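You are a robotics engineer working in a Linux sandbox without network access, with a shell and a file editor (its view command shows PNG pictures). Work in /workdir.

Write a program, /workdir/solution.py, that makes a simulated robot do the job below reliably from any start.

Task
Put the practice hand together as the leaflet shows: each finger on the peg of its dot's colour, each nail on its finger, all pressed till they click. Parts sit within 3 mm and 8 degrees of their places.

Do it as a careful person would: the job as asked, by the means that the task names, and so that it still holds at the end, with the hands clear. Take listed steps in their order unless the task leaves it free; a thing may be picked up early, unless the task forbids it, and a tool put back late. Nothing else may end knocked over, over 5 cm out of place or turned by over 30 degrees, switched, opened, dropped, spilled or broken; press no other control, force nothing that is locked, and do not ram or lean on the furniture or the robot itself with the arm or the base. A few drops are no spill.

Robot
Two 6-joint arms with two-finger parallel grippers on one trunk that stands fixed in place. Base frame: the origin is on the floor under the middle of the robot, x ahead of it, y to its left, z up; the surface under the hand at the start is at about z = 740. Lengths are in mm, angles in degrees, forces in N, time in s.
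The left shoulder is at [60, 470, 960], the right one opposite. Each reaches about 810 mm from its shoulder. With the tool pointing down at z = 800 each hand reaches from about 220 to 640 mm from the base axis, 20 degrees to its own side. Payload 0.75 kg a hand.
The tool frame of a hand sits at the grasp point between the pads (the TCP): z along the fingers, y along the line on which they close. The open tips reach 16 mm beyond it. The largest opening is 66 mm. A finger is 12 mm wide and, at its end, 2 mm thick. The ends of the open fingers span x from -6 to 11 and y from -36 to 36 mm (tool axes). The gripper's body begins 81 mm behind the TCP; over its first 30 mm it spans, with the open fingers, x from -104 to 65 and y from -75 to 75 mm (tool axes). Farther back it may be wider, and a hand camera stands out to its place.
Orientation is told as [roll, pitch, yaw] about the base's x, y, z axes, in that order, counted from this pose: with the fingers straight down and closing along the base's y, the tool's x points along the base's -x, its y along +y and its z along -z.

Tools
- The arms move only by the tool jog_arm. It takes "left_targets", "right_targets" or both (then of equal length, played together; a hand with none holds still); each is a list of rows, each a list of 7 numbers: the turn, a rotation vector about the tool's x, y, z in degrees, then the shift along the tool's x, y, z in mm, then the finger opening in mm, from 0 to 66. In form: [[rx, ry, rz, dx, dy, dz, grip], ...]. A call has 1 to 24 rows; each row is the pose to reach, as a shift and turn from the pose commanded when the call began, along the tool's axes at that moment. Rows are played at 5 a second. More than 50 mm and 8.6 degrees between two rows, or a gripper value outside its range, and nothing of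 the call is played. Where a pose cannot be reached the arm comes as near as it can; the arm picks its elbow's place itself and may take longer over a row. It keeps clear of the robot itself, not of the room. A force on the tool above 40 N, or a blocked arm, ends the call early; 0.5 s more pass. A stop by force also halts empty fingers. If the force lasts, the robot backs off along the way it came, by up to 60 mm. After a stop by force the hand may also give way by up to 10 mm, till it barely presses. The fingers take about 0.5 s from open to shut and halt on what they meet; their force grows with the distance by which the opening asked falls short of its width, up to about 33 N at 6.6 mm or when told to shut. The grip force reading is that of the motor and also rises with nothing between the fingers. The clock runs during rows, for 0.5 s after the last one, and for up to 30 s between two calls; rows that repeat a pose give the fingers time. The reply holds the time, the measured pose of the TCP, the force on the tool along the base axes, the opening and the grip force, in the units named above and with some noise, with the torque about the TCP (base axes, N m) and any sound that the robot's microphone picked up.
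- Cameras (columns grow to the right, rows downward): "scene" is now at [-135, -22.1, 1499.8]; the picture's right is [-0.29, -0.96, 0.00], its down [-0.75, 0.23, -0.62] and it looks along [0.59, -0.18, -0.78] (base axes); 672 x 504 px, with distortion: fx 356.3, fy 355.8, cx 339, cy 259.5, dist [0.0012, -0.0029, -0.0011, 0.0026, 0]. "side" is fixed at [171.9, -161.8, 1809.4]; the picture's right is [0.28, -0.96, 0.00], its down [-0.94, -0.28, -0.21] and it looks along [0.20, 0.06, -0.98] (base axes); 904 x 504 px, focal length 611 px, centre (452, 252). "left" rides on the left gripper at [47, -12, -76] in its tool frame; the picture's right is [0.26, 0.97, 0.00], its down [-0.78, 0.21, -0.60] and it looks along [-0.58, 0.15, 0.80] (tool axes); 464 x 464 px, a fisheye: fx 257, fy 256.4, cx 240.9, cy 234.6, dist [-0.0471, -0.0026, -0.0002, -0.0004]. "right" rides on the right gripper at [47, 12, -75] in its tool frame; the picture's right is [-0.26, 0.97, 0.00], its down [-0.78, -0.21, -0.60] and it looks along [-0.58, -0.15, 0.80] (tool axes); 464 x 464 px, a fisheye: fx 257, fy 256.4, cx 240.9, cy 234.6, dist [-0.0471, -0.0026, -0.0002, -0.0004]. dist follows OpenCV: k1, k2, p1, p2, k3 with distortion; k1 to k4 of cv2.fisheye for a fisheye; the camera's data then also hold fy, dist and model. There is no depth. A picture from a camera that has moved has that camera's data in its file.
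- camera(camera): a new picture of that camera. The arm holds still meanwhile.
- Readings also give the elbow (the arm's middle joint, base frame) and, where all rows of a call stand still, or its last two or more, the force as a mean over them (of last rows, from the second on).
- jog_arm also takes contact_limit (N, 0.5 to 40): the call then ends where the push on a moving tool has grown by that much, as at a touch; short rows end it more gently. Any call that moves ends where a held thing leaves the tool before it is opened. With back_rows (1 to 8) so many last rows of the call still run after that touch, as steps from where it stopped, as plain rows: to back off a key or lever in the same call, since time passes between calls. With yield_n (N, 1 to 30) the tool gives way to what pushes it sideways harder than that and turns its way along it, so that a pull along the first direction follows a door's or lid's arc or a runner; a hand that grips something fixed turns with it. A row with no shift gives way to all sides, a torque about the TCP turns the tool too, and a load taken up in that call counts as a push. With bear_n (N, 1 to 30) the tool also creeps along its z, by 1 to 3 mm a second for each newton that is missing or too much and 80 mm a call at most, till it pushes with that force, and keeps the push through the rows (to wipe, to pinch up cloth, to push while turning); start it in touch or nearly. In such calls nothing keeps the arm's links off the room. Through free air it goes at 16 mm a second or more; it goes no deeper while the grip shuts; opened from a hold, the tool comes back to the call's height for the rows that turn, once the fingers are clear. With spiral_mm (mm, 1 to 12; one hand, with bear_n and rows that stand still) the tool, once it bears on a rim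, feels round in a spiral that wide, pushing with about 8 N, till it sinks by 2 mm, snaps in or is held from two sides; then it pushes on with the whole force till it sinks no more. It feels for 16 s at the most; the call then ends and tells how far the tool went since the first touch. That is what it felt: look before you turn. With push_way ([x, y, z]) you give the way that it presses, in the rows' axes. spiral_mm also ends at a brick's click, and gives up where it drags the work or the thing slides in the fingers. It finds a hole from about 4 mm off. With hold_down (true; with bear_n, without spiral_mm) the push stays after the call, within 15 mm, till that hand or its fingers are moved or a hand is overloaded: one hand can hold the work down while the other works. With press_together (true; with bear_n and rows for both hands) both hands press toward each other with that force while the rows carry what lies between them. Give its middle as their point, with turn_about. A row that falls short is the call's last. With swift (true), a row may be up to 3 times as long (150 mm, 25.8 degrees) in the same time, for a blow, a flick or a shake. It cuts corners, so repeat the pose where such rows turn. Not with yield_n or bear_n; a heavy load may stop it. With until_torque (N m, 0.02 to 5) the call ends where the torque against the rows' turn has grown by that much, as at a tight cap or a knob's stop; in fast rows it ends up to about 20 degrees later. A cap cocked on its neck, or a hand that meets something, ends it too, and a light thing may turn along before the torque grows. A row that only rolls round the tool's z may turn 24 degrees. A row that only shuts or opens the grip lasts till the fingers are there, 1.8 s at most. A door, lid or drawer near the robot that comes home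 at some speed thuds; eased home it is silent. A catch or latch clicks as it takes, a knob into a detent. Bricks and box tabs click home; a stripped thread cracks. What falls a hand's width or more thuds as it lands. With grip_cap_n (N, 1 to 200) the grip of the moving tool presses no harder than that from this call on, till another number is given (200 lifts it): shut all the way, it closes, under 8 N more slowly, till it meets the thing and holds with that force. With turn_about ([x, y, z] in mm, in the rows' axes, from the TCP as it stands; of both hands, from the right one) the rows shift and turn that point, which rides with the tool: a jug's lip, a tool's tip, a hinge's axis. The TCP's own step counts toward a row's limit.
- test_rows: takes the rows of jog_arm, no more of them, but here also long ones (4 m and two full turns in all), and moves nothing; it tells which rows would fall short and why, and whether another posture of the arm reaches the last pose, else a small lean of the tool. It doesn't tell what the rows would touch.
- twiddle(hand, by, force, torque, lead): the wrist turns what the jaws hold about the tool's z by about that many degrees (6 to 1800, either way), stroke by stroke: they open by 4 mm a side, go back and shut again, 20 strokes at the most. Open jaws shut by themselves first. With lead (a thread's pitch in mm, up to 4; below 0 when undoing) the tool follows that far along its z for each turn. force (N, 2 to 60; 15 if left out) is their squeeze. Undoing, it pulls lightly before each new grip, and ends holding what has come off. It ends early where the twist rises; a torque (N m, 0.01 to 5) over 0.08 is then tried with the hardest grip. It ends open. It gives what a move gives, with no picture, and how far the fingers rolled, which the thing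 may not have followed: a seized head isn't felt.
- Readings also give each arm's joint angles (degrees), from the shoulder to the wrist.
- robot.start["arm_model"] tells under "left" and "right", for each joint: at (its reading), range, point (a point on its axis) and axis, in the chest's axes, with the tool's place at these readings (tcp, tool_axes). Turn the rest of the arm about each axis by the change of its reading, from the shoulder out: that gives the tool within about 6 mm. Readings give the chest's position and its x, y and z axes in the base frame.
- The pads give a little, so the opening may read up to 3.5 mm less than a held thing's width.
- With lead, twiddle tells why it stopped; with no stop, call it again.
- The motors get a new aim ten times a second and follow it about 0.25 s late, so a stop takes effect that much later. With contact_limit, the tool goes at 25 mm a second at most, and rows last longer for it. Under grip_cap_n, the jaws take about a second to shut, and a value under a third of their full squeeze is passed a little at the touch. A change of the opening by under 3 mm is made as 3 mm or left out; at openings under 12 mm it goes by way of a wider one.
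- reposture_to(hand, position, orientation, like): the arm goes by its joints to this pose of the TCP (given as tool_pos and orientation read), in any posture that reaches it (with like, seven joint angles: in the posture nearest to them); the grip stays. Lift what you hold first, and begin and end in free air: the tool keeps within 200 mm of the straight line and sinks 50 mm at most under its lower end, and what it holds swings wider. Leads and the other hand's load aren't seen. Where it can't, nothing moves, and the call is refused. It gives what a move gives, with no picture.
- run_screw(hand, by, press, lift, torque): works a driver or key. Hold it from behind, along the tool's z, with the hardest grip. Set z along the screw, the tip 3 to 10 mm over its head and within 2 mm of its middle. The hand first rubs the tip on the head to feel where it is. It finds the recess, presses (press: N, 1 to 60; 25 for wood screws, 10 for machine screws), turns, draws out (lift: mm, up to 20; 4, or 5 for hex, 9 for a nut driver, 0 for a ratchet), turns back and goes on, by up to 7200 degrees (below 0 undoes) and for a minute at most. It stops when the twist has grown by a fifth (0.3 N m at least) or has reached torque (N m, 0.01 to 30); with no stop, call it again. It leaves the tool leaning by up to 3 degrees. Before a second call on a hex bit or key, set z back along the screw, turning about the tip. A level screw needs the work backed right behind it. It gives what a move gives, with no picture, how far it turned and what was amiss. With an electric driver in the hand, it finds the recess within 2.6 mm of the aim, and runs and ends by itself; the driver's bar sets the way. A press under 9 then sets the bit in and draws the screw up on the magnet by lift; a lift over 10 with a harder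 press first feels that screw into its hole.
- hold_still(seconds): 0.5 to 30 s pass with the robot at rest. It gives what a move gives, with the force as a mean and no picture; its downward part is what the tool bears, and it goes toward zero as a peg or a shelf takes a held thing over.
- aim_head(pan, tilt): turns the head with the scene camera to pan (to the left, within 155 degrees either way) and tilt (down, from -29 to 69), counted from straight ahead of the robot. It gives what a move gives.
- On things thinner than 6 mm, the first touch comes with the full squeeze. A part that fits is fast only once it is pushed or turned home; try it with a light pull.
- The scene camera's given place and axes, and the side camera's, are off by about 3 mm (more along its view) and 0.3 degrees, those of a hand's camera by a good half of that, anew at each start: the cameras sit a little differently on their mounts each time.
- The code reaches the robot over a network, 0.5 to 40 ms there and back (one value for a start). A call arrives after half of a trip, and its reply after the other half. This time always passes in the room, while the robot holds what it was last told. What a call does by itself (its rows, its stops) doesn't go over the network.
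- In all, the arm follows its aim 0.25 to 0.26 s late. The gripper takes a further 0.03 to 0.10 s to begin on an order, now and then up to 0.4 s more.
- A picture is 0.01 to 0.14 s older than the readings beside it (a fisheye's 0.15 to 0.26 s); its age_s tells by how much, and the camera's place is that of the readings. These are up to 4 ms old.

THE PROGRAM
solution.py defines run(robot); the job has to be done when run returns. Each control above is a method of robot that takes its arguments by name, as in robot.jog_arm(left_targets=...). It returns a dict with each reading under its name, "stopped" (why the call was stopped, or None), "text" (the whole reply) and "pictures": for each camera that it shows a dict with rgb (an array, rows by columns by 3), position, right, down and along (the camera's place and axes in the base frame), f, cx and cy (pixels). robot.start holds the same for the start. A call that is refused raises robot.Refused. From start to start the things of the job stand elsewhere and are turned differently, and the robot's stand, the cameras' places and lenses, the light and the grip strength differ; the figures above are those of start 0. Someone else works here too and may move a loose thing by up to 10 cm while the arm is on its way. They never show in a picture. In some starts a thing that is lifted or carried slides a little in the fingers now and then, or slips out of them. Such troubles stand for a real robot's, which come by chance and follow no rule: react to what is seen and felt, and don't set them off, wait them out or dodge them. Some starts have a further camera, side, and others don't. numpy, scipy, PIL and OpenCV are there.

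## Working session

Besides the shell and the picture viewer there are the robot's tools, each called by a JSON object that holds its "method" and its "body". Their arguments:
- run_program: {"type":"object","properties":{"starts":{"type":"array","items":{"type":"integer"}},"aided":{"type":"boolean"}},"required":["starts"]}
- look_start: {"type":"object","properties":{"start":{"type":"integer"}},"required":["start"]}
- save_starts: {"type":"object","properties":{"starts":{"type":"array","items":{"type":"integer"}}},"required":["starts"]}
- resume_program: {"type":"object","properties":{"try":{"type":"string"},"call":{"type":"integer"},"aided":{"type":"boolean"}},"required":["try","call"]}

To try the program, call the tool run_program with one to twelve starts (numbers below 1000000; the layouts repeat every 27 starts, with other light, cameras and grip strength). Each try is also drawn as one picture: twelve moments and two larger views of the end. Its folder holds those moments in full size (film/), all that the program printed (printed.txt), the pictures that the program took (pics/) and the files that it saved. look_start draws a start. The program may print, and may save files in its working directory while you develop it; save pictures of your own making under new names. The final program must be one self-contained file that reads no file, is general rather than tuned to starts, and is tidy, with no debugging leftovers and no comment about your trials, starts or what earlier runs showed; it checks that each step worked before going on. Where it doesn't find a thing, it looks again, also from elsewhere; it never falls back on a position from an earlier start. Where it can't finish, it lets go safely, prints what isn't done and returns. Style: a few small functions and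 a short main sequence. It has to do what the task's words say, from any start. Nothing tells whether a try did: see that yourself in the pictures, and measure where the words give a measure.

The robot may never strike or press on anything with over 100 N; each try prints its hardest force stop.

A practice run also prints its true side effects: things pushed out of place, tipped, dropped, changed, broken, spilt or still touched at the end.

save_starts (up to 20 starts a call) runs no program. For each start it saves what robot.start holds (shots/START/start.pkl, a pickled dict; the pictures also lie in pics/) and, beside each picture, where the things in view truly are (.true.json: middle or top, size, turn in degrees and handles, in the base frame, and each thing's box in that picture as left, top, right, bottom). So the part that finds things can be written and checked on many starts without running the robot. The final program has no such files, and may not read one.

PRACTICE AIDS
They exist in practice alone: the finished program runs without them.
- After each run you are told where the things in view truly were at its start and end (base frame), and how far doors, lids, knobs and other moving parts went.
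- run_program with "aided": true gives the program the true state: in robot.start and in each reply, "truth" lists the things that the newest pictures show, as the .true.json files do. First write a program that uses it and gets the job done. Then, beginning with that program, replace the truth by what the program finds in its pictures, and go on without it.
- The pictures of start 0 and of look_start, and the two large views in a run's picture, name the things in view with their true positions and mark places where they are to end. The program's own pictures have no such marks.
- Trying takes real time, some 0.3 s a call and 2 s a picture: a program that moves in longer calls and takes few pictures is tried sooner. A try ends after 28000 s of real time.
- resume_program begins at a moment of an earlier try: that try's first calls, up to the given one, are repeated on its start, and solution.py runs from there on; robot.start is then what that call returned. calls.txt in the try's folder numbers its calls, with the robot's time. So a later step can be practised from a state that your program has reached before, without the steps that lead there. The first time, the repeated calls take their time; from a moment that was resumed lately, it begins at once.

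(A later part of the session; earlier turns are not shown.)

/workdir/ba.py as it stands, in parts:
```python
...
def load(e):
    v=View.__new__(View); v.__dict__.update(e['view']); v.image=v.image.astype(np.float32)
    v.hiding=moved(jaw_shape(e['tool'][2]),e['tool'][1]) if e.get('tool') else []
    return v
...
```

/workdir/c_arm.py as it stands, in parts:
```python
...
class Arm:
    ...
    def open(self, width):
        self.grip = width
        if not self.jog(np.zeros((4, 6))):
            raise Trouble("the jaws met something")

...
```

```bash
cd /workdir && cat > sheet.py <<'EOF'
import sys, os, cv2, numpy as np
d, a, b = sys.argv[1], int(sys.argv[2]), int(sys.argv[3]); cols = int(sys.argv[4]) if len(sys.argv) > 4 else 4
p = sorted((int(x.split('_')[0]), x) for x in os.listdir(d + '/pics') if x.endswith('png') and 'scene' not in x and 'side' not in x)
ims = []
for n, x in p:
    if a <= n <= b:
        im = np.ascontiguousarray(cv2.imread(f'{d}/pics/{x}')[::-1, ::-1][20:400, 40:420]); cv2.putText(im, x[:-4], (5, 18), 0, .6, (0, 255, 255), 2); ims.append(im)
ims = ims[:20]
while len(ims) % cols: ims.append(ims[0] * 0)
cv2.imwrite('view/a.png', np.vstack([np.hstack(ims[k:k + cols]) for k in range(0, len(ims), cols)]))
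EOF
python3 sheet.py runs/061_start2088 545 612 4; sed -n 545,615p runs/061_start2088/calls.txt | tr '\n' ';'
```

```text
545 1033.4 s jog_arm;546 1033.4 s camera;547 1036.5 s jog_arm;548 1036.5 s camera;549 1040.8 s jog_arm;550 1040.8 s camera;551 1044.3 s jog_arm;552 1044.3 s camera;553 1047.9 s jog_arm;554 1048.0 s camera;555 1050.7 s jog_arm;556 1050.7 s camera;557 1053.6 s jog_arm;558 1053.7 s camera;559 1056.6 s jog_arm;560 1056.6 s camera;561 1060.5 s jog_arm;562 1065.9 s jog_arm;563 1065.9 s camera;564 1071.8 s jog_arm;565 1076.8 s jog_arm;566 1076.8 s camera;567 1080.2 s jog_arm;568 1080.2 s camera;569 1083.1 s jog_arm;570 1083.1 s camera;571 1085.9 s jog_arm;572 1085.9 s camera;573 1088.8 s jog_arm;574 1088.8 s camera;575 1094.8 s jog_arm;576 1099.9 s jog_arm;577 1100.0 s camera;578 1102.7 s jog_arm;579 1102.7 s camera;580 1108.7 s jog_arm;581 1109.8 s jog_arm;582 1113.6 s jog_arm;583 1113.6 s camera;584 1116.3 s jog_arm;585 1116.4 s camera;586 1121.5 s jog_arm;587 1126.8 s jog_arm;588 1128.0 s jog_arm;589 1128.0 s camera;590 1131.8 s jog_arm;591 1131.8 s camera;592 1134.5 s jog_arm;593 1134.6 s camera;594 1137.2 s jog_arm;595 1137.3 s camera;596 1140.0 s jog_arm;597 1140.1 s camera;598 1142.8 s jog_arm;599 1142.8 s camera;600 1146.8 s jog_arm;601 1151.4 s jog_arm;602 1151.4 s camera;603 1154.3 s jog_arm;604 1154.3 s camera;605 1156.8 s jog_arm;606 1156.9 s camera;607 1162.8 s jog_arm;608 1163.5 s jog_arm;609 1168.7 s jog_arm;610 1168.7 s camera;611 1171.5 s jog_arm;612 1171.5 s camera;613 1174.0 s jog_arm;614 1174.0 s camera;615 1176.5 s jog_arm;
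```

View /workdir/view/a.png

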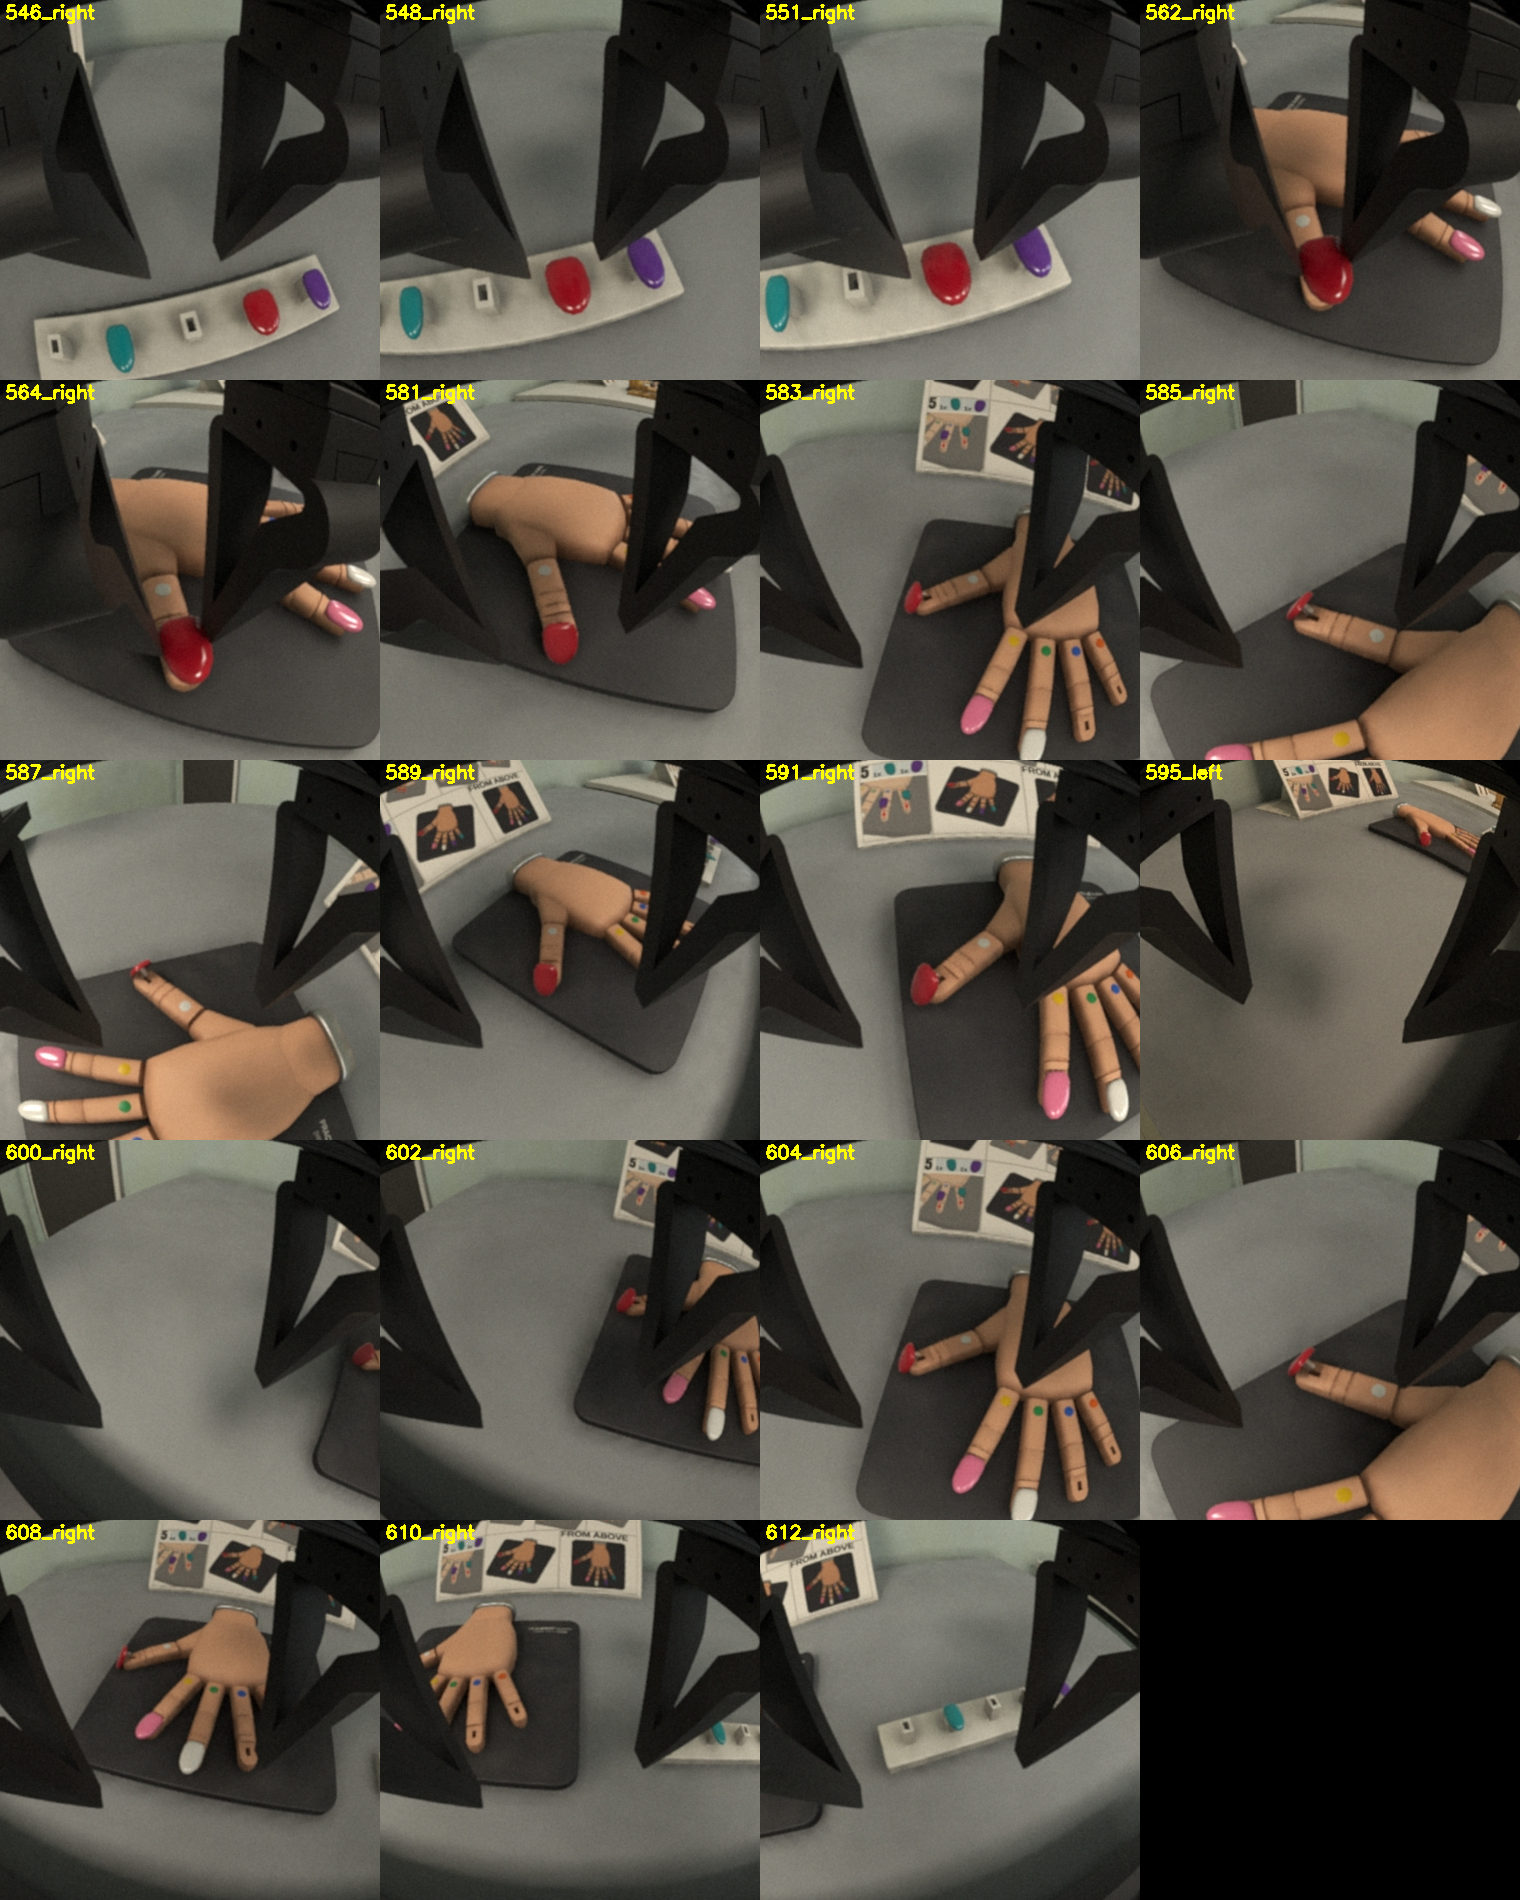

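```bash
cd /workdir && python3 sheet.py runs/061_start2082 500 560 5
```

```text
(no output)
```

View /workdir/view/a.png

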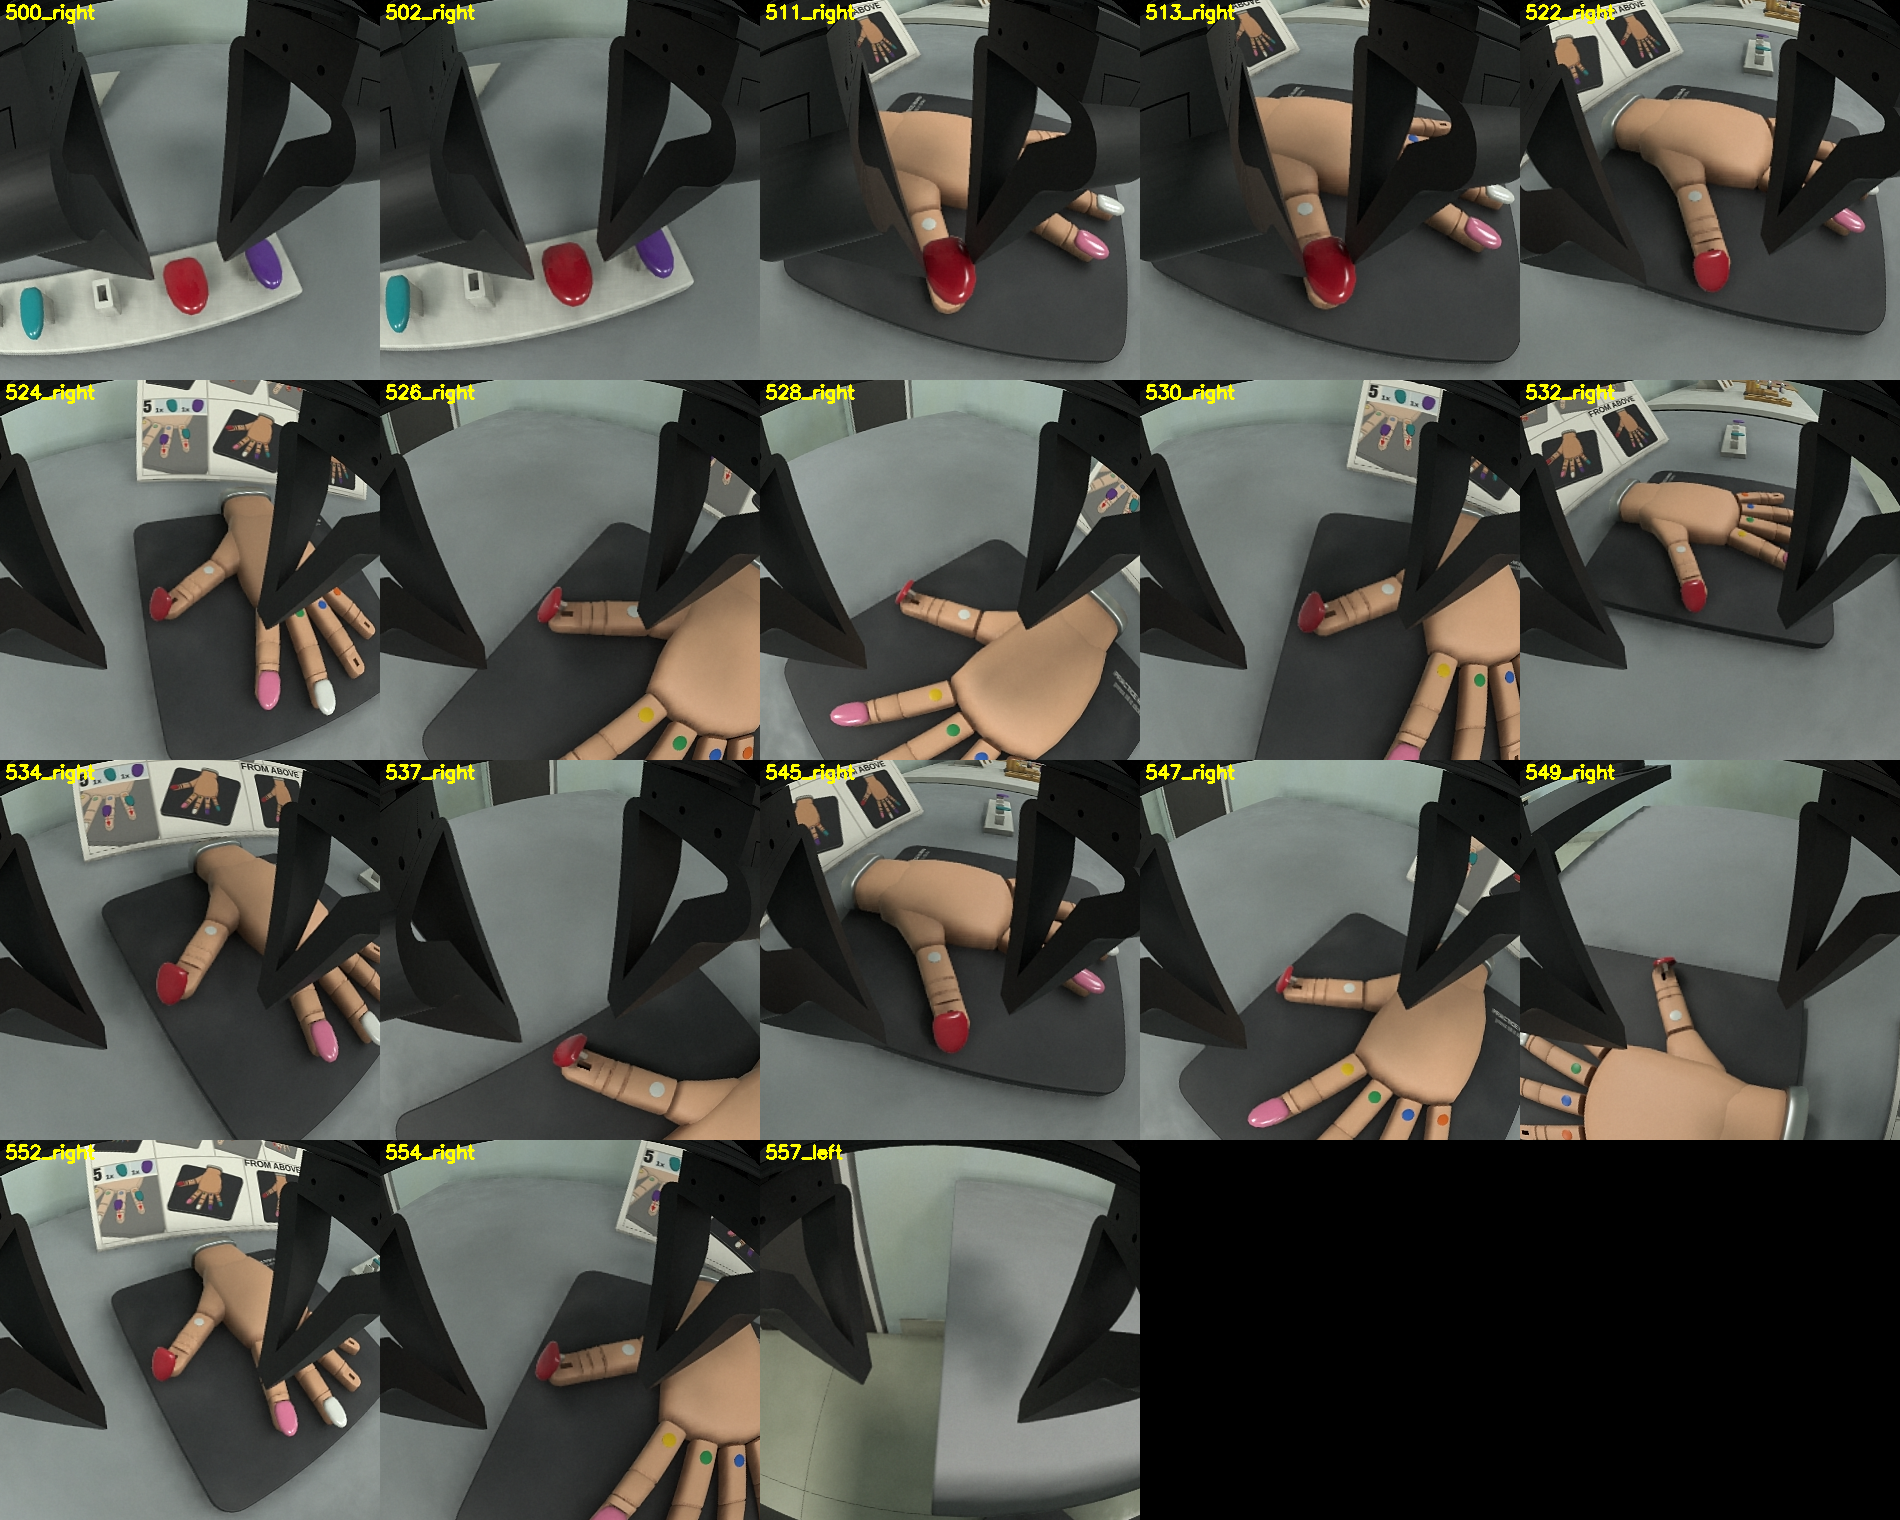

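```bash
cd /workdir && python3 sheet.py runs/061_start2088 1270 1330 5; for f in x5.py x6.py x8.py x9.py; do echo "## $f"; cat $f; done; cat runs/061_start2088/pics/583_right.json; cat ov.py
```

```text
## x5.py
def run(robot):
    arms = [Arm(robot, n) for n in ('right', 'left')]; out = {}
    for A in arms:
        A.move(twist(340, A.shoulder[1] * 1.15, 960, ry=-35) @ DOWN)
    robot.aim_head(pan=-15, tilt=52)
    r = robot.camera(camera='scene'); out['scene'] = r['pictures']['scene']; out['truth'] = {t['name']: t for t in r['truth'] + robot.start['truth']}
    for A in arms:
        r = robot.camera(camera=A.name); out[A.name] = r['pictures'][A.name]; out[A.name + '_pose'] = A.pose; out['truth'].update({t['name']: t for t in r['truth']})
    pickle.dump(out, open('log.pkl', 'wb'))
## x6.py
def run(robot):
    A = Arm(robot, 'right'); Lf = Arm(robot, 'left')
    Lf.move(twist(250, 600, 1000) @ DOWN)
    A.move(twist(330, -100, 900) @ DOWN)
    first = True
    for rz, ry, rx in [(0,0,0),(45,0,0),(90,0,0),(135,0,0),(180,0,0),(-90,0,0),(0,15,0),(0,30,0),(180,-15,0),(180,-30,0),(90,0,10),(90,25,0),(90,-25,0)]:
        goals = [twist(x, -100, 743) @ twist(rz=rz) @ twist(ry=ry) @ twist(rx=rx) @ twist(z=TIP_Z) @ DOWN for x in np.arange(330, 179, -10)]
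        o = inv(A.forward(A.aim))
        mid = twist(330, -100, 800, rz=rz / 2) @ DOWN
        rows = [[*np.roll(untwist(o @ g), 3).tolist(), 30.] for g in [mid] + goals]
        r = robot.test_rows(right_targets=rows)
        if first: print(r.keys()); first = False
        print(rz, ry, rx, r['text'][:700])
## x8.py
def main(robot):
    bench = Bench(robot)
    for name in SHAPES:
        if not assemble(bench, name):
            print("not done:", name)
            break
        if name in ('little', 'purple'):
            A = bench.right; A.grip = 66
            for spot in [twist(-90, 0, 45), twist(-80, 40, 50, rz=-40), twist(-80, -40, 50, rz=35), twist(-30, 80, 50, rz=-70), twist(-50, -70, 60, rz=85), twist(-100, 0, 80, ry=-20), twist(-60, 0, 90, ry=20), twist(-30, 40, 70, rz=20)]:
                bench.travel(A, A.drawn_in(bench.base @ spot @ twist(z=TIP_Z) @ DOWN)); A.look().fit(bench.hand(), bench.base, (2, 2, 2, .3, .3, 1))
    bench.park(bench.right)
## x9.py
def main(robot):
    start = [s for s, x in (('0', 767), ('5', 686)) if abs(robot.start['clock'] - x) < 3][0]
    bench = revive(robot, f'/workdir/runs/025_start{start}/state_white.pkl'); bench.rack = None; STATE['resumed'] = True
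    arm = bench.right
    bench.survey()
    for name in NAILS:
        fetch_nail(bench, name)
        seat = bench.base @ SEATS[name]
        bench.travel(arm, arm.drawn_in(twist(z=28) @ seat @ inv(arm.hold)))
        view = arm.look(); find_in_hand(arm, view, name); seat = find_seat(bench, view, name, 14)
        arm.creep(twist(z=13) @ seat @ inv(arm.hold), 1)
        rel = lambda: untwist(inv(seat) @ arm.pose @ arm.hold)
        tries = [(1.5, 1), (-1.5, 1), (0, -1.7), (0, 0)] if name in ('white', 'pink') else [(0, 0), (0, 0)]
        for k, (dx, dy) in enumerate(tries):
            view = arm.look(); find_in_hand(arm, view, name); seat = find_seat(bench, view, name)
            log('TRY', name, dx, dy, 'hold', untwist(arm.hold @ NAIL_GRIP))
            arm.creep(seat @ twist(dx, dy, 8.5) @ inv(arm.hold), .4)
            log('   ', 8.5, rel(), arm.force)
            for h in (5.5, 3, 1):
                arm.move(seat @ twist(dx, dy, h) @ inv(arm.hold), .3, .15, touching=True)
                log('   ', h, rel(), arm.force)
                if rel()[2] > h + 2: break
            felt = rel()[2] > 3.5
            if felt:
                t = arm.reply['clock']; arm.feel()
                log('   spiral', round(arm.reply['clock'] - t, 1), rel(), arm.force, [l for l in arm.reply['text'].split('\n') if not l.startswith(('left', 'right', 'chest', 'head', 'clock'))])
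            view = arm.look(); find_in_hand(arm, view, name); seat = find_seat(bench, view, name)
            log('   seen', rel(), 'hold', untwist(arm.hold @ NAIL_GRIP))
            if k == len(tries) - 1 and rel()[2] < 4:
                let_go(arm, name)
                if felt: arm.settle()
                press_home(arm, name, seat)
                check_in_place(bench, name); bench.mounted.append(name)
                break
            for h in (5, 12):
                m = rel(); arm.move(seat @ twist(m[0], m[1], h) @ inv(arm.hold), .3, .15, touching=True); log('      up', h, rel(), arm.force)
            if felt:
                arm.settle(); log('      settled', rel(), arm.force, arm.q - arm.aim + arm.lead, arm.reply['clock'])
            arm.move(seat @ twist(0, 0, 10) @ inv(arm.hold), .3, .15); log('      free', 10, rel(), arm.force)
        else:
            return
{"position": [307.7, -81.4, 935.0], "right": [-0.1309, 0.9913, -0.0103], "down": [0.786, 0.1101, 0.6083], "along": [0.6042, 0.0715, -0.7936], "f": 257.0, "cx": 240.9, "cy": 234.6, "fy": 256.4, "dist": [-0.0471, -0.0026, -0.0002, -0.0004], "model": "fisheye", "age_s": 0.211}import sys,glob
from sheet import sheet
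f=sorted(glob.glob(sys.argv[1]+'/ov_*.jpg'))
if len(sys.argv)>2: f=[x for x in f if eval(sys.argv[2],dict(i=int(x.split('ov_')[1][:3]),t=x.split('ov_')[1][4:-4]))]
cols=int(sys.argv[3]) if len(sys.argv)>3 else 4
sheet(f,'view/a.png',cols,min(1,1800/cols/928),[x.split('ov_')[1][:-4] for x in f])
```

View /workdir/view/a.png

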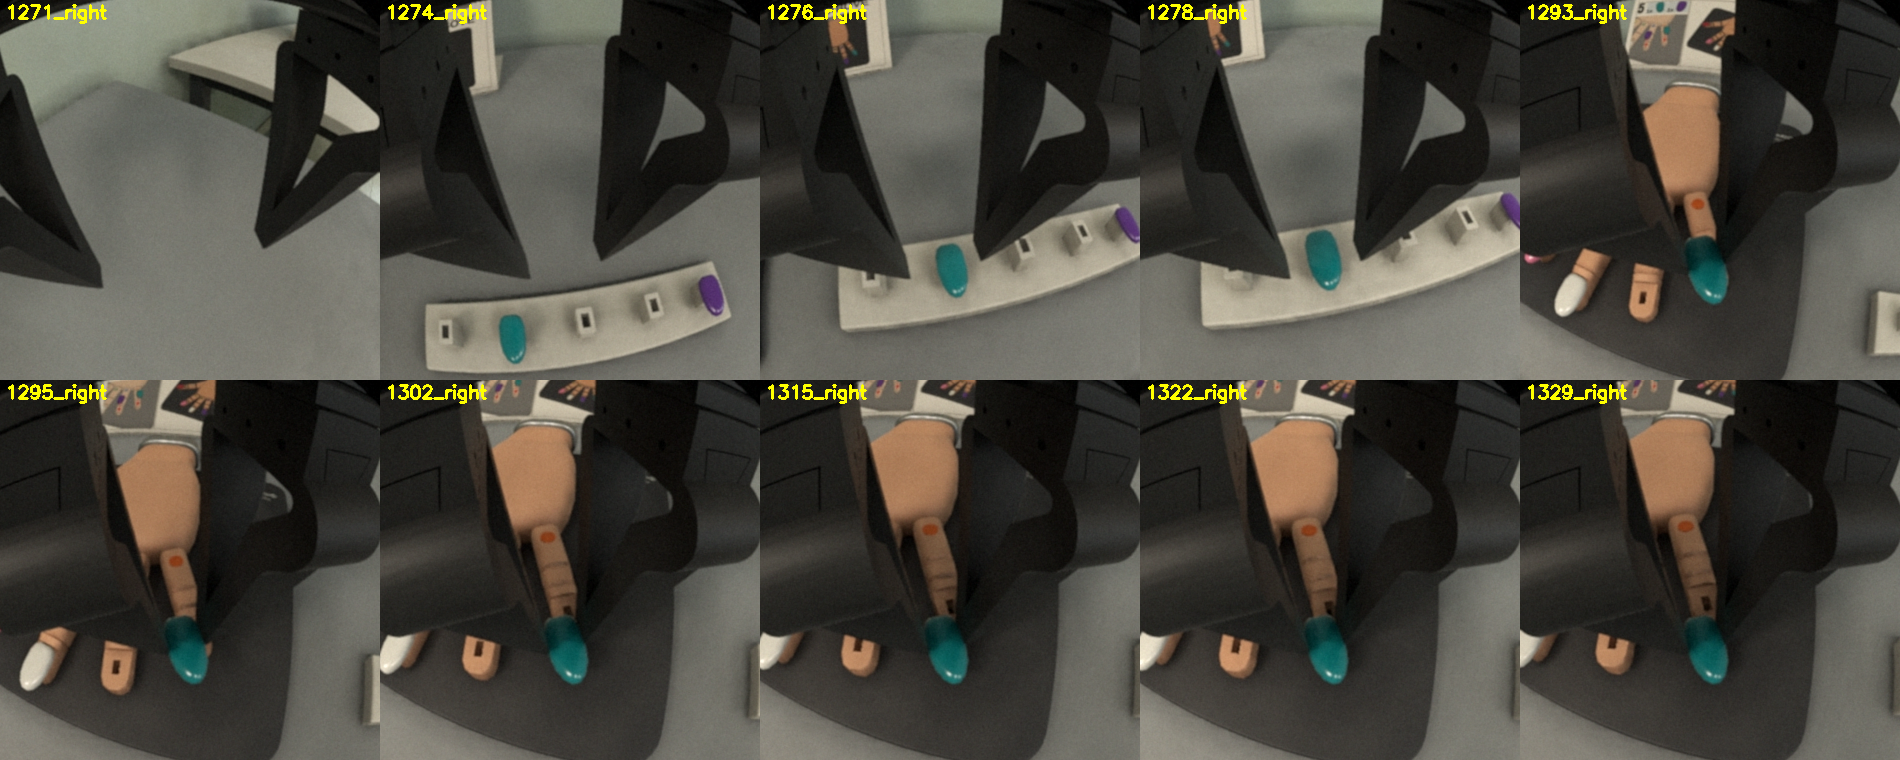

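```bash
cd /workdir && mv sheet.py pics.py; find . -name "sheet*.py*" -not -path "./runs/*" | head; cat > sheet.py <<'EOF'
import cv2, numpy as np
def sheet(files, out, cols, scale, labels=None):
    ims = []
    for k, f in enumerate(files):
        im = cv2.imread(f) if isinstance(f, str) else f
        im = cv2.resize(im, None, fx=scale, fy=scale, interpolation=cv2.INTER_AREA)
        if labels: cv2.putText(im, str(labels[k]), (5, 18), 0, .6, (0, 255, 255), 2)
        ims.append(im)
    h, w = max(i.shape[0] for i in ims), max(i.shape[1] for i in ims)
    ims = [np.pad(i, ((0, h - i.shape[0]), (0, w - i.shape[1]), (0, 0))) for i in ims]
    while len(ims) % cols: ims.append(ims[0] * 0)
    cv2.imwrite(out, np.vstack([np.hstack(ims[k:k + cols]) for k in range(0, len(ims), cols)]))
EOF
python3 pics.py runs/061_start2088 1330 1480 5; cp view/a.png view/b.png; python3 pics.py runs/061_start2083 500 560 5; python3 - <<'EOF'
import json,os
d='/workdir/runs/061_start2088/pics'
for n,x in sorted((int(x.split('_')[0]),x) for x in os.listdir(d) if x.endswith('right.json')):
    if 1270<n<1500: j=json.load(open(d+'/'+x)); print(n,j['position'],j['along'])
EOF
```

```text
1271 [533.5, -521.3, 937.7] [0.3473, -0.4873, -0.8013]
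1274 [317.7, -426.2, 907.3] [0.5892, -0.1314, -0.7972]
1276 [293.0, -388.9, 884.7] [0.5847, -0.1464, -0.7979]
1278 [294.7, -391.7, 870.0] [0.5758, -0.1593, -0.802]
1293 [298.7, -225.9, 899.6] [0.5988, 0.1295, -0.7904]
1295 [302.7, -223.9, 882.4] [0.572, 0.1129, -0.8124]
1302 [302.0, -228.1, 868.0] [0.5579, 0.1035, -0.8235]
1315 [302.0, -226.0, 863.8] [0.5509, 0.0998, -0.8286]
1322 [303.0, -226.9, 862.6] [0.5533, 0.103, -0.8266]
1329 [301.5, -227.8, 861.5] [0.5543, 0.0936, -0.827]
1342 [301.8, -228.5, 861.3] [0.5554, 0.1027, -0.8252]
1356 [301.4, -228.3, 861.1] [0.559, 0.1016, -0.8229]
1369 [300.7, -229.0, 860.2] [0.5614, 0.1023, -0.8212]
1382 [301.0, -228.2, 860.9] [0.5642, 0.1072, -0.8186]
1395 [299.4, -229.5, 860.8] [0.5698, 0.1091, -0.8145]
1398 [300.4, -229.1, 861.0] [0.5723, 0.1135, -0.8122]
1405 [300.6, -229.2, 860.3] [0.5727, 0.1145, -0.8118]
1418 [298.6, -231.3, 858.5] [0.5731, 0.112, -0.8118]
1421 [299.6, -230.9, 858.4] [0.5793, 0.1112, -0.8075]
1433 [299.3, -229.7, 859.1] [0.582, 0.1122, -0.8054]
1446 [298.3, -229.6, 859.1] [0.59, 0.1213, -0.7981]
1450 [299.3, -230.2, 860.2] [0.5845, 0.1138, -0.8034]
1457 [319.4, -228.8, 887.4] [0.5865, 0.0595, -0.8077]
1459 [316.6, -229.5, 878.0] [0.6072, 0.074, -0.7911]
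1465 [311.2, -226.8, 867.0] [0.6121, 0.1154, -0.7823]
1474 [313.5, -225.9, 863.4] [0.6004, 0.1112, -0.7919]
1481 [314.4, -228.2, 863.0] [0.6016, 0.1194, -0.7898]
1485 [313.5, -227.6, 855.8] [0.6051, 0.1118, -0.7882]
```

View /workdir/view/b.png

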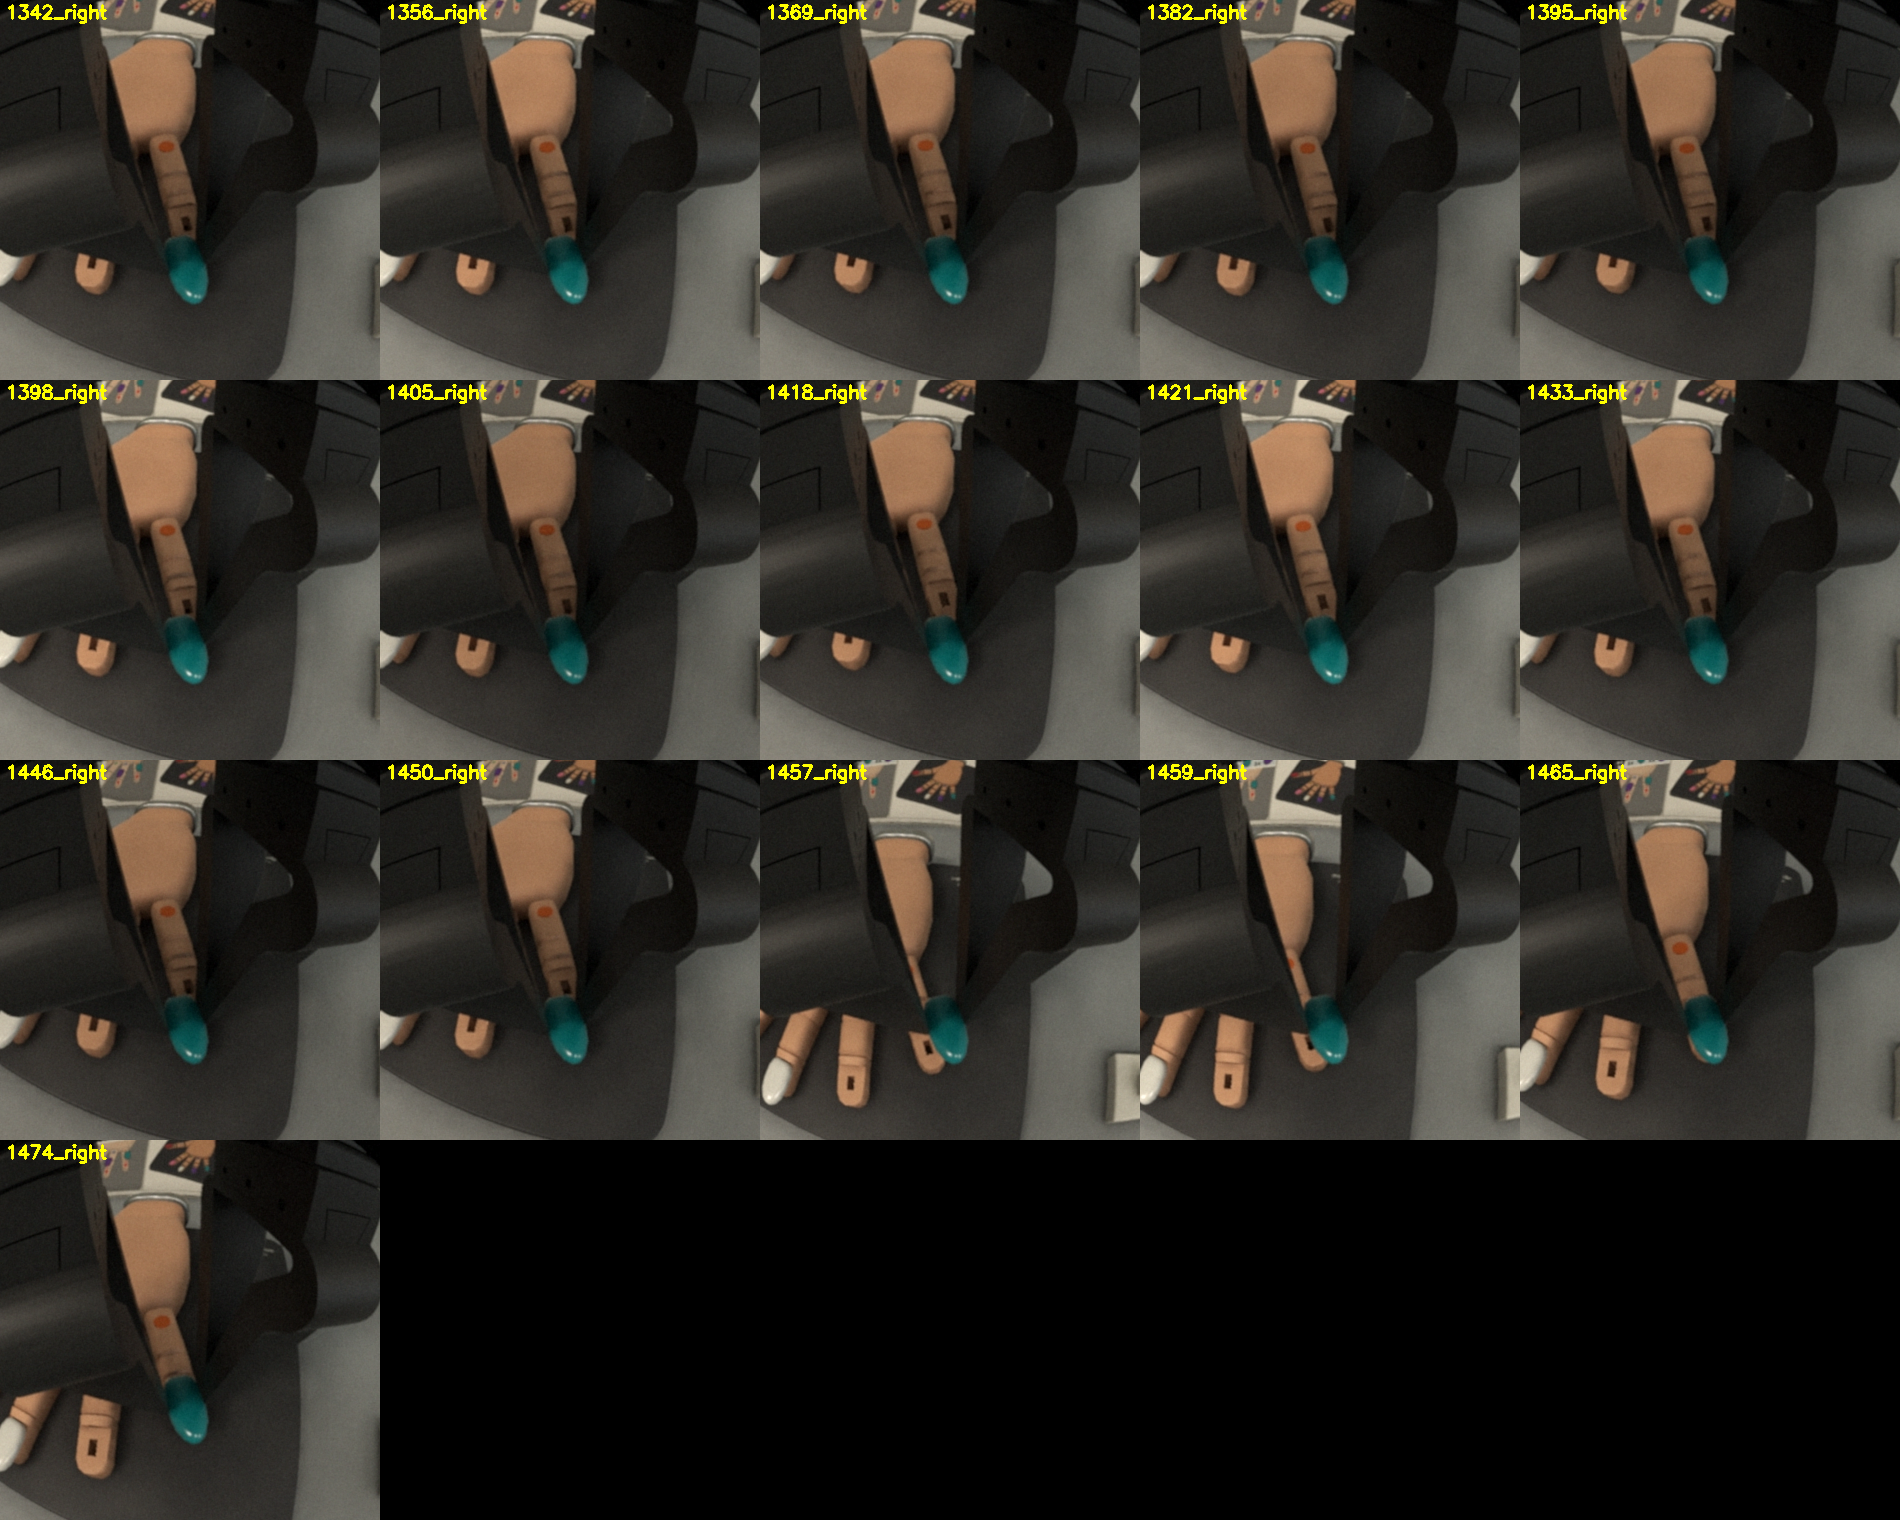

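```bash
cd /workdir && cat runs/05[3468]_*/log.txt runs/04*/log.txt | grep -oE "\['[a-z][^]]*\]$" | sed -E 's/[-0-9.]+/N/g' | sort | uniq -c | sort -rn | head -30; python3 - <<'EOF'
import glob,re,numpy as np
rows=[]
for f in glob.glob('/workdir/runs/05[3468]_*/log.txt')+glob.glob('/workdir/runs/05[0-2]_*/log.txt'):
    for k,l in enumerate(open(f)):
        if l.startswith('         mv travel'):
            v=[np.array(x.split(),float) for x in re.findall(r'\[([^\]]*)\]',l)]
            rows.append((np.abs(v[2]).max(), np.linalg.norm(v[0]), f[14:-8],k,l.split()[2],v[2],v[3]))
a=np.array([r[:2] for r in rows]); print(len(a), np.percentile(a,[50,90,99,99.9,100],axis=0))
for r in sorted(rows,key=lambda r:-r[0])[:25]: print(r)
EOF
```

```text
    774 ['heard: snap']
     69 ['heard: pop']
     17 ['stopped in row N (right hand): the force on the tool passed its limit at N N (the readings are from']
     12 ['stopped in row N (right hand): the held thing left the tool; the commanded pose is now the measured']
     11 ['heard: thud']
      8 ['stopped in row N (right hand): the held thing left the tool; the commanded pose is now the measured ']
      7 ['heard: snap', 'stopped in row N (right hand): the force on the tool passed its limit at N N (the readings are from']
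      2 ['stopped in row N (left hand): the held thing left the tool; the commanded pose is now the measured ']
      2 ['right hand out of reach, approached as far as the arm can: row N (row N: the arm would meet the ro']
      1 ['stopped in row N (right hand): the force on the tool passed its limit at N N (the readings are fro']
      1 ['stopped in row N (left hand): the held thing left the tool; the commanded pose is now the measured o']
      1 ['right hand out of reach, approached as far as the arm can: row N (row N: the arm would meet the robo']
      1 ['heard: thud, thud, thud, thud']
3977 [[ 0.35        1.78227383]
 [ 0.64        3.24756524]
 [ 1.21        5.91207072]
 [ 1.90696    12.09978134]
 [ 2.63       20.67610457]]
(np.float64(2.63), np.float64(3.3628707973991507), '053_start2053', 669, 'r', array([-0.45, -0.27,  0.04, -0.17, -0.  ,  2.63]), array([ 1.  ,  1.12,  0.02,  0.03, -0.03, -2.3 ]))
(np.float64(2.4), np.float64(10.887378013093878), '053_start2053', 698, 'r', array([-1.14, -1.51, -0.  , -0.23,  0.19,  2.4 ]), array([ 1.  ,  1.12,  0.02,  0.03, -0.03, -2.3 ]))
(np.float64(2.34), np.float64(6.122981299987776), '053_start2053', 674, 'r', array([-0.97, -0.56,  0.22, -0.16, -0.53,  2.34]), array([ 1.  ,  1.12,  0.02,  0.03, -0.03, -2.3 ]))
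(np.float64(2.19), np.float64(10.73799329483866), '053_start2053', 687, 'r', array([-1.35, -1.39, -0.15,  0.13,  0.09,  2.19]), array([ 1.  ,  1.12,  0.02,  0.03, -0.03, -2.3 ]))
(np.float64(1.9), np.float64(14.358843964609408), '054_start2066', 711, 'r', array([-0.22,  1.9 , -0.91,  0.21,  0.14, -0.37]), array([0.  , 0.03, 0.14, 0.04, 0.19, 0.02]))
(np.float64(1.81), np.float64(3.720497278590592), '058_start2072', 140, 'l', array([-0.16,  1.18, -1.81, -0.13,  0.91, -0.23]), array([0., 0., 0., 0., 0., 0.]))
(np.float64(1.79), np.float64(4.6250945936272485), '053_start2053', 682, 'r', array([-1.15, -0.99,  0.36,  0.31,  0.17,  1.79]), array([ 1.  ,  1.12,  0.02,  0.03, -0.03, -2.3 ]))
(np.float64(1.74), np.float64(3.2774075120436277), '054_start2062', 126, 'l', array([-0.13,  0.97, -1.74, -0.08,  0.72, -0.27]), array([0., 0., 0., 0., 0., 0.]))
(np.float64(1.69), np.float64(1.2078493283518439), '053_start2053', 29, 'l', array([-0.06, -0.85,  1.69,  0.14, -1.12,  0.08]), array([0., 0., 0., 0., 0., 0.]))
(np.float64(1.66), np.float64(1.8454538737123722), '056_start2079', 13, 'l', array([-0.12, -0.85,  1.66,  0.18, -0.94, -0.1 ]), array([0., 0., 0., 0., 0., 0.]))
(np.float64(1.63), np.float64(4.366325686432472), '058_start2074', 415, 'l', array([-0.27, -0.8 ,  1.63,  0.05, -0.46, -0.35]), array([-0.02, -0.1 ,  0.13, -0.01, -0.06, -0.03]))
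(np.float64(1.62), np.float64(2.476348117692664), '053_start2053', 708, 'r', array([-0.16, -0.41,  0.13, -0.19,  0.03,  1.62]), array([ 0.56,  0.77,  0.11, -0.  , -0.09, -1.22]))
(np.float64(1.62), np.float64(3.1996562315348815), '058_start2053', 35, 'l', array([-0.16, -0.94,  1.62,  0.11, -0.56,  0.03]), array([0., 0., 0., 0., 0., 0.]))
(np.float64(1.52), np.float64(12.091509417769148), '054_start2067', 889, 'r', array([-0.08,  1.52, -0.08, -0.06,  0.33,  0.24]), array([ 0.  , -0.06,  0.16,  0.  ,  0.07, -0.06]))
(np.float64(1.51), np.float64(2.399458272193955), '051_start2036', 54, 'l', array([-0.02,  0.79, -1.51, -0.08,  0.94,  0.09]), array([-0.  , -0.07,  0.07,  0.03, -0.03, -0.01]))
(np.float64(1.5), np.float64(7.670945182961485), '050_start2029', 1077, 'r', array([-0.07, -0.53,  0.01, -1.5 , -0.13,  1.37]), array([ 0.16,  0.07,  0.08,  1.76, -0.24, -1.51]))
(np.float64(1.48), np.float64(7.218663311167795), '053_start2053', 35, 'l', array([-0.12, -0.07,  1.48,  0.07, -1.05, -0.08]), array([0., 0., 0., 0., 0., 0.]))
(np.float64(1.47), np.float64(3.1154614425474763), '050_start2026', 29, 'l', array([-0.16, -0.51,  1.47,  0.03, -1.16, -0.14]), array([0., 0., 0., 0., 0., 0.]))
(np.float64(1.46), np.float64(11.334707759796897), '053_start2057', 622, 'r', array([ 1.46, -0.71, -0.67,  0.11,  1.17, -0.21]), array([-0.96,  1.1 ,  0.38, -0.1 , -0.82,  0.56]))
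(np.float64(1.42), np.float64(4.009501215862143), '053_start2047', 431, 'r', array([ 0.26,  0.72, -1.42,  0.72,  0.71, -0.74]), array([-0.05, -0.03,  0.08,  0.11,  0.14,  0.06]))
(np.float64(1.41), np.float64(1.0298543586352393), '053_start2053', 33, 'l', array([ 0.05, -0.72,  1.41, -0.04, -0.94,  0.11]), array([0., 0., 0., 0., 0., 0.]))
(np.float64(1.41), np.float64(2.468805379125702), '050_start2029', 29, 'l', array([-0.1 , -0.53,  1.41,  0.21, -0.95,  0.18]), array([0., 0., 0., 0., 0., 0.]))
(np.float64(1.4), np.float64(7.756474714714153), '051_start2039', 553, 'r', array([ 0.07,  0.11, -1.4 ,  0.03,  0.61, -0.22]), array([-0.02, -0.03,  0.  ,  0.  ,  0.07,  0.03]))
(np.float64(1.38), np.float64(3.4071835876571135), '054_start2030', 339, 'r', array([-0.04,  0.74, -1.38, -0.07,  0.77, -0.21]), array([0.  , 0.02, 0.07, 0.01, 0.02, 0.14]))
(np.float64(1.38), np.float64(20.676104565415606), '053_start2057', 627, 'r', array([ 0.91, -1.27, -1.38,  0.19,  1.14, -0.51]), array([-0.96,  1.1 ,  0.38, -0.1 , -0.82,  0.56]))
```

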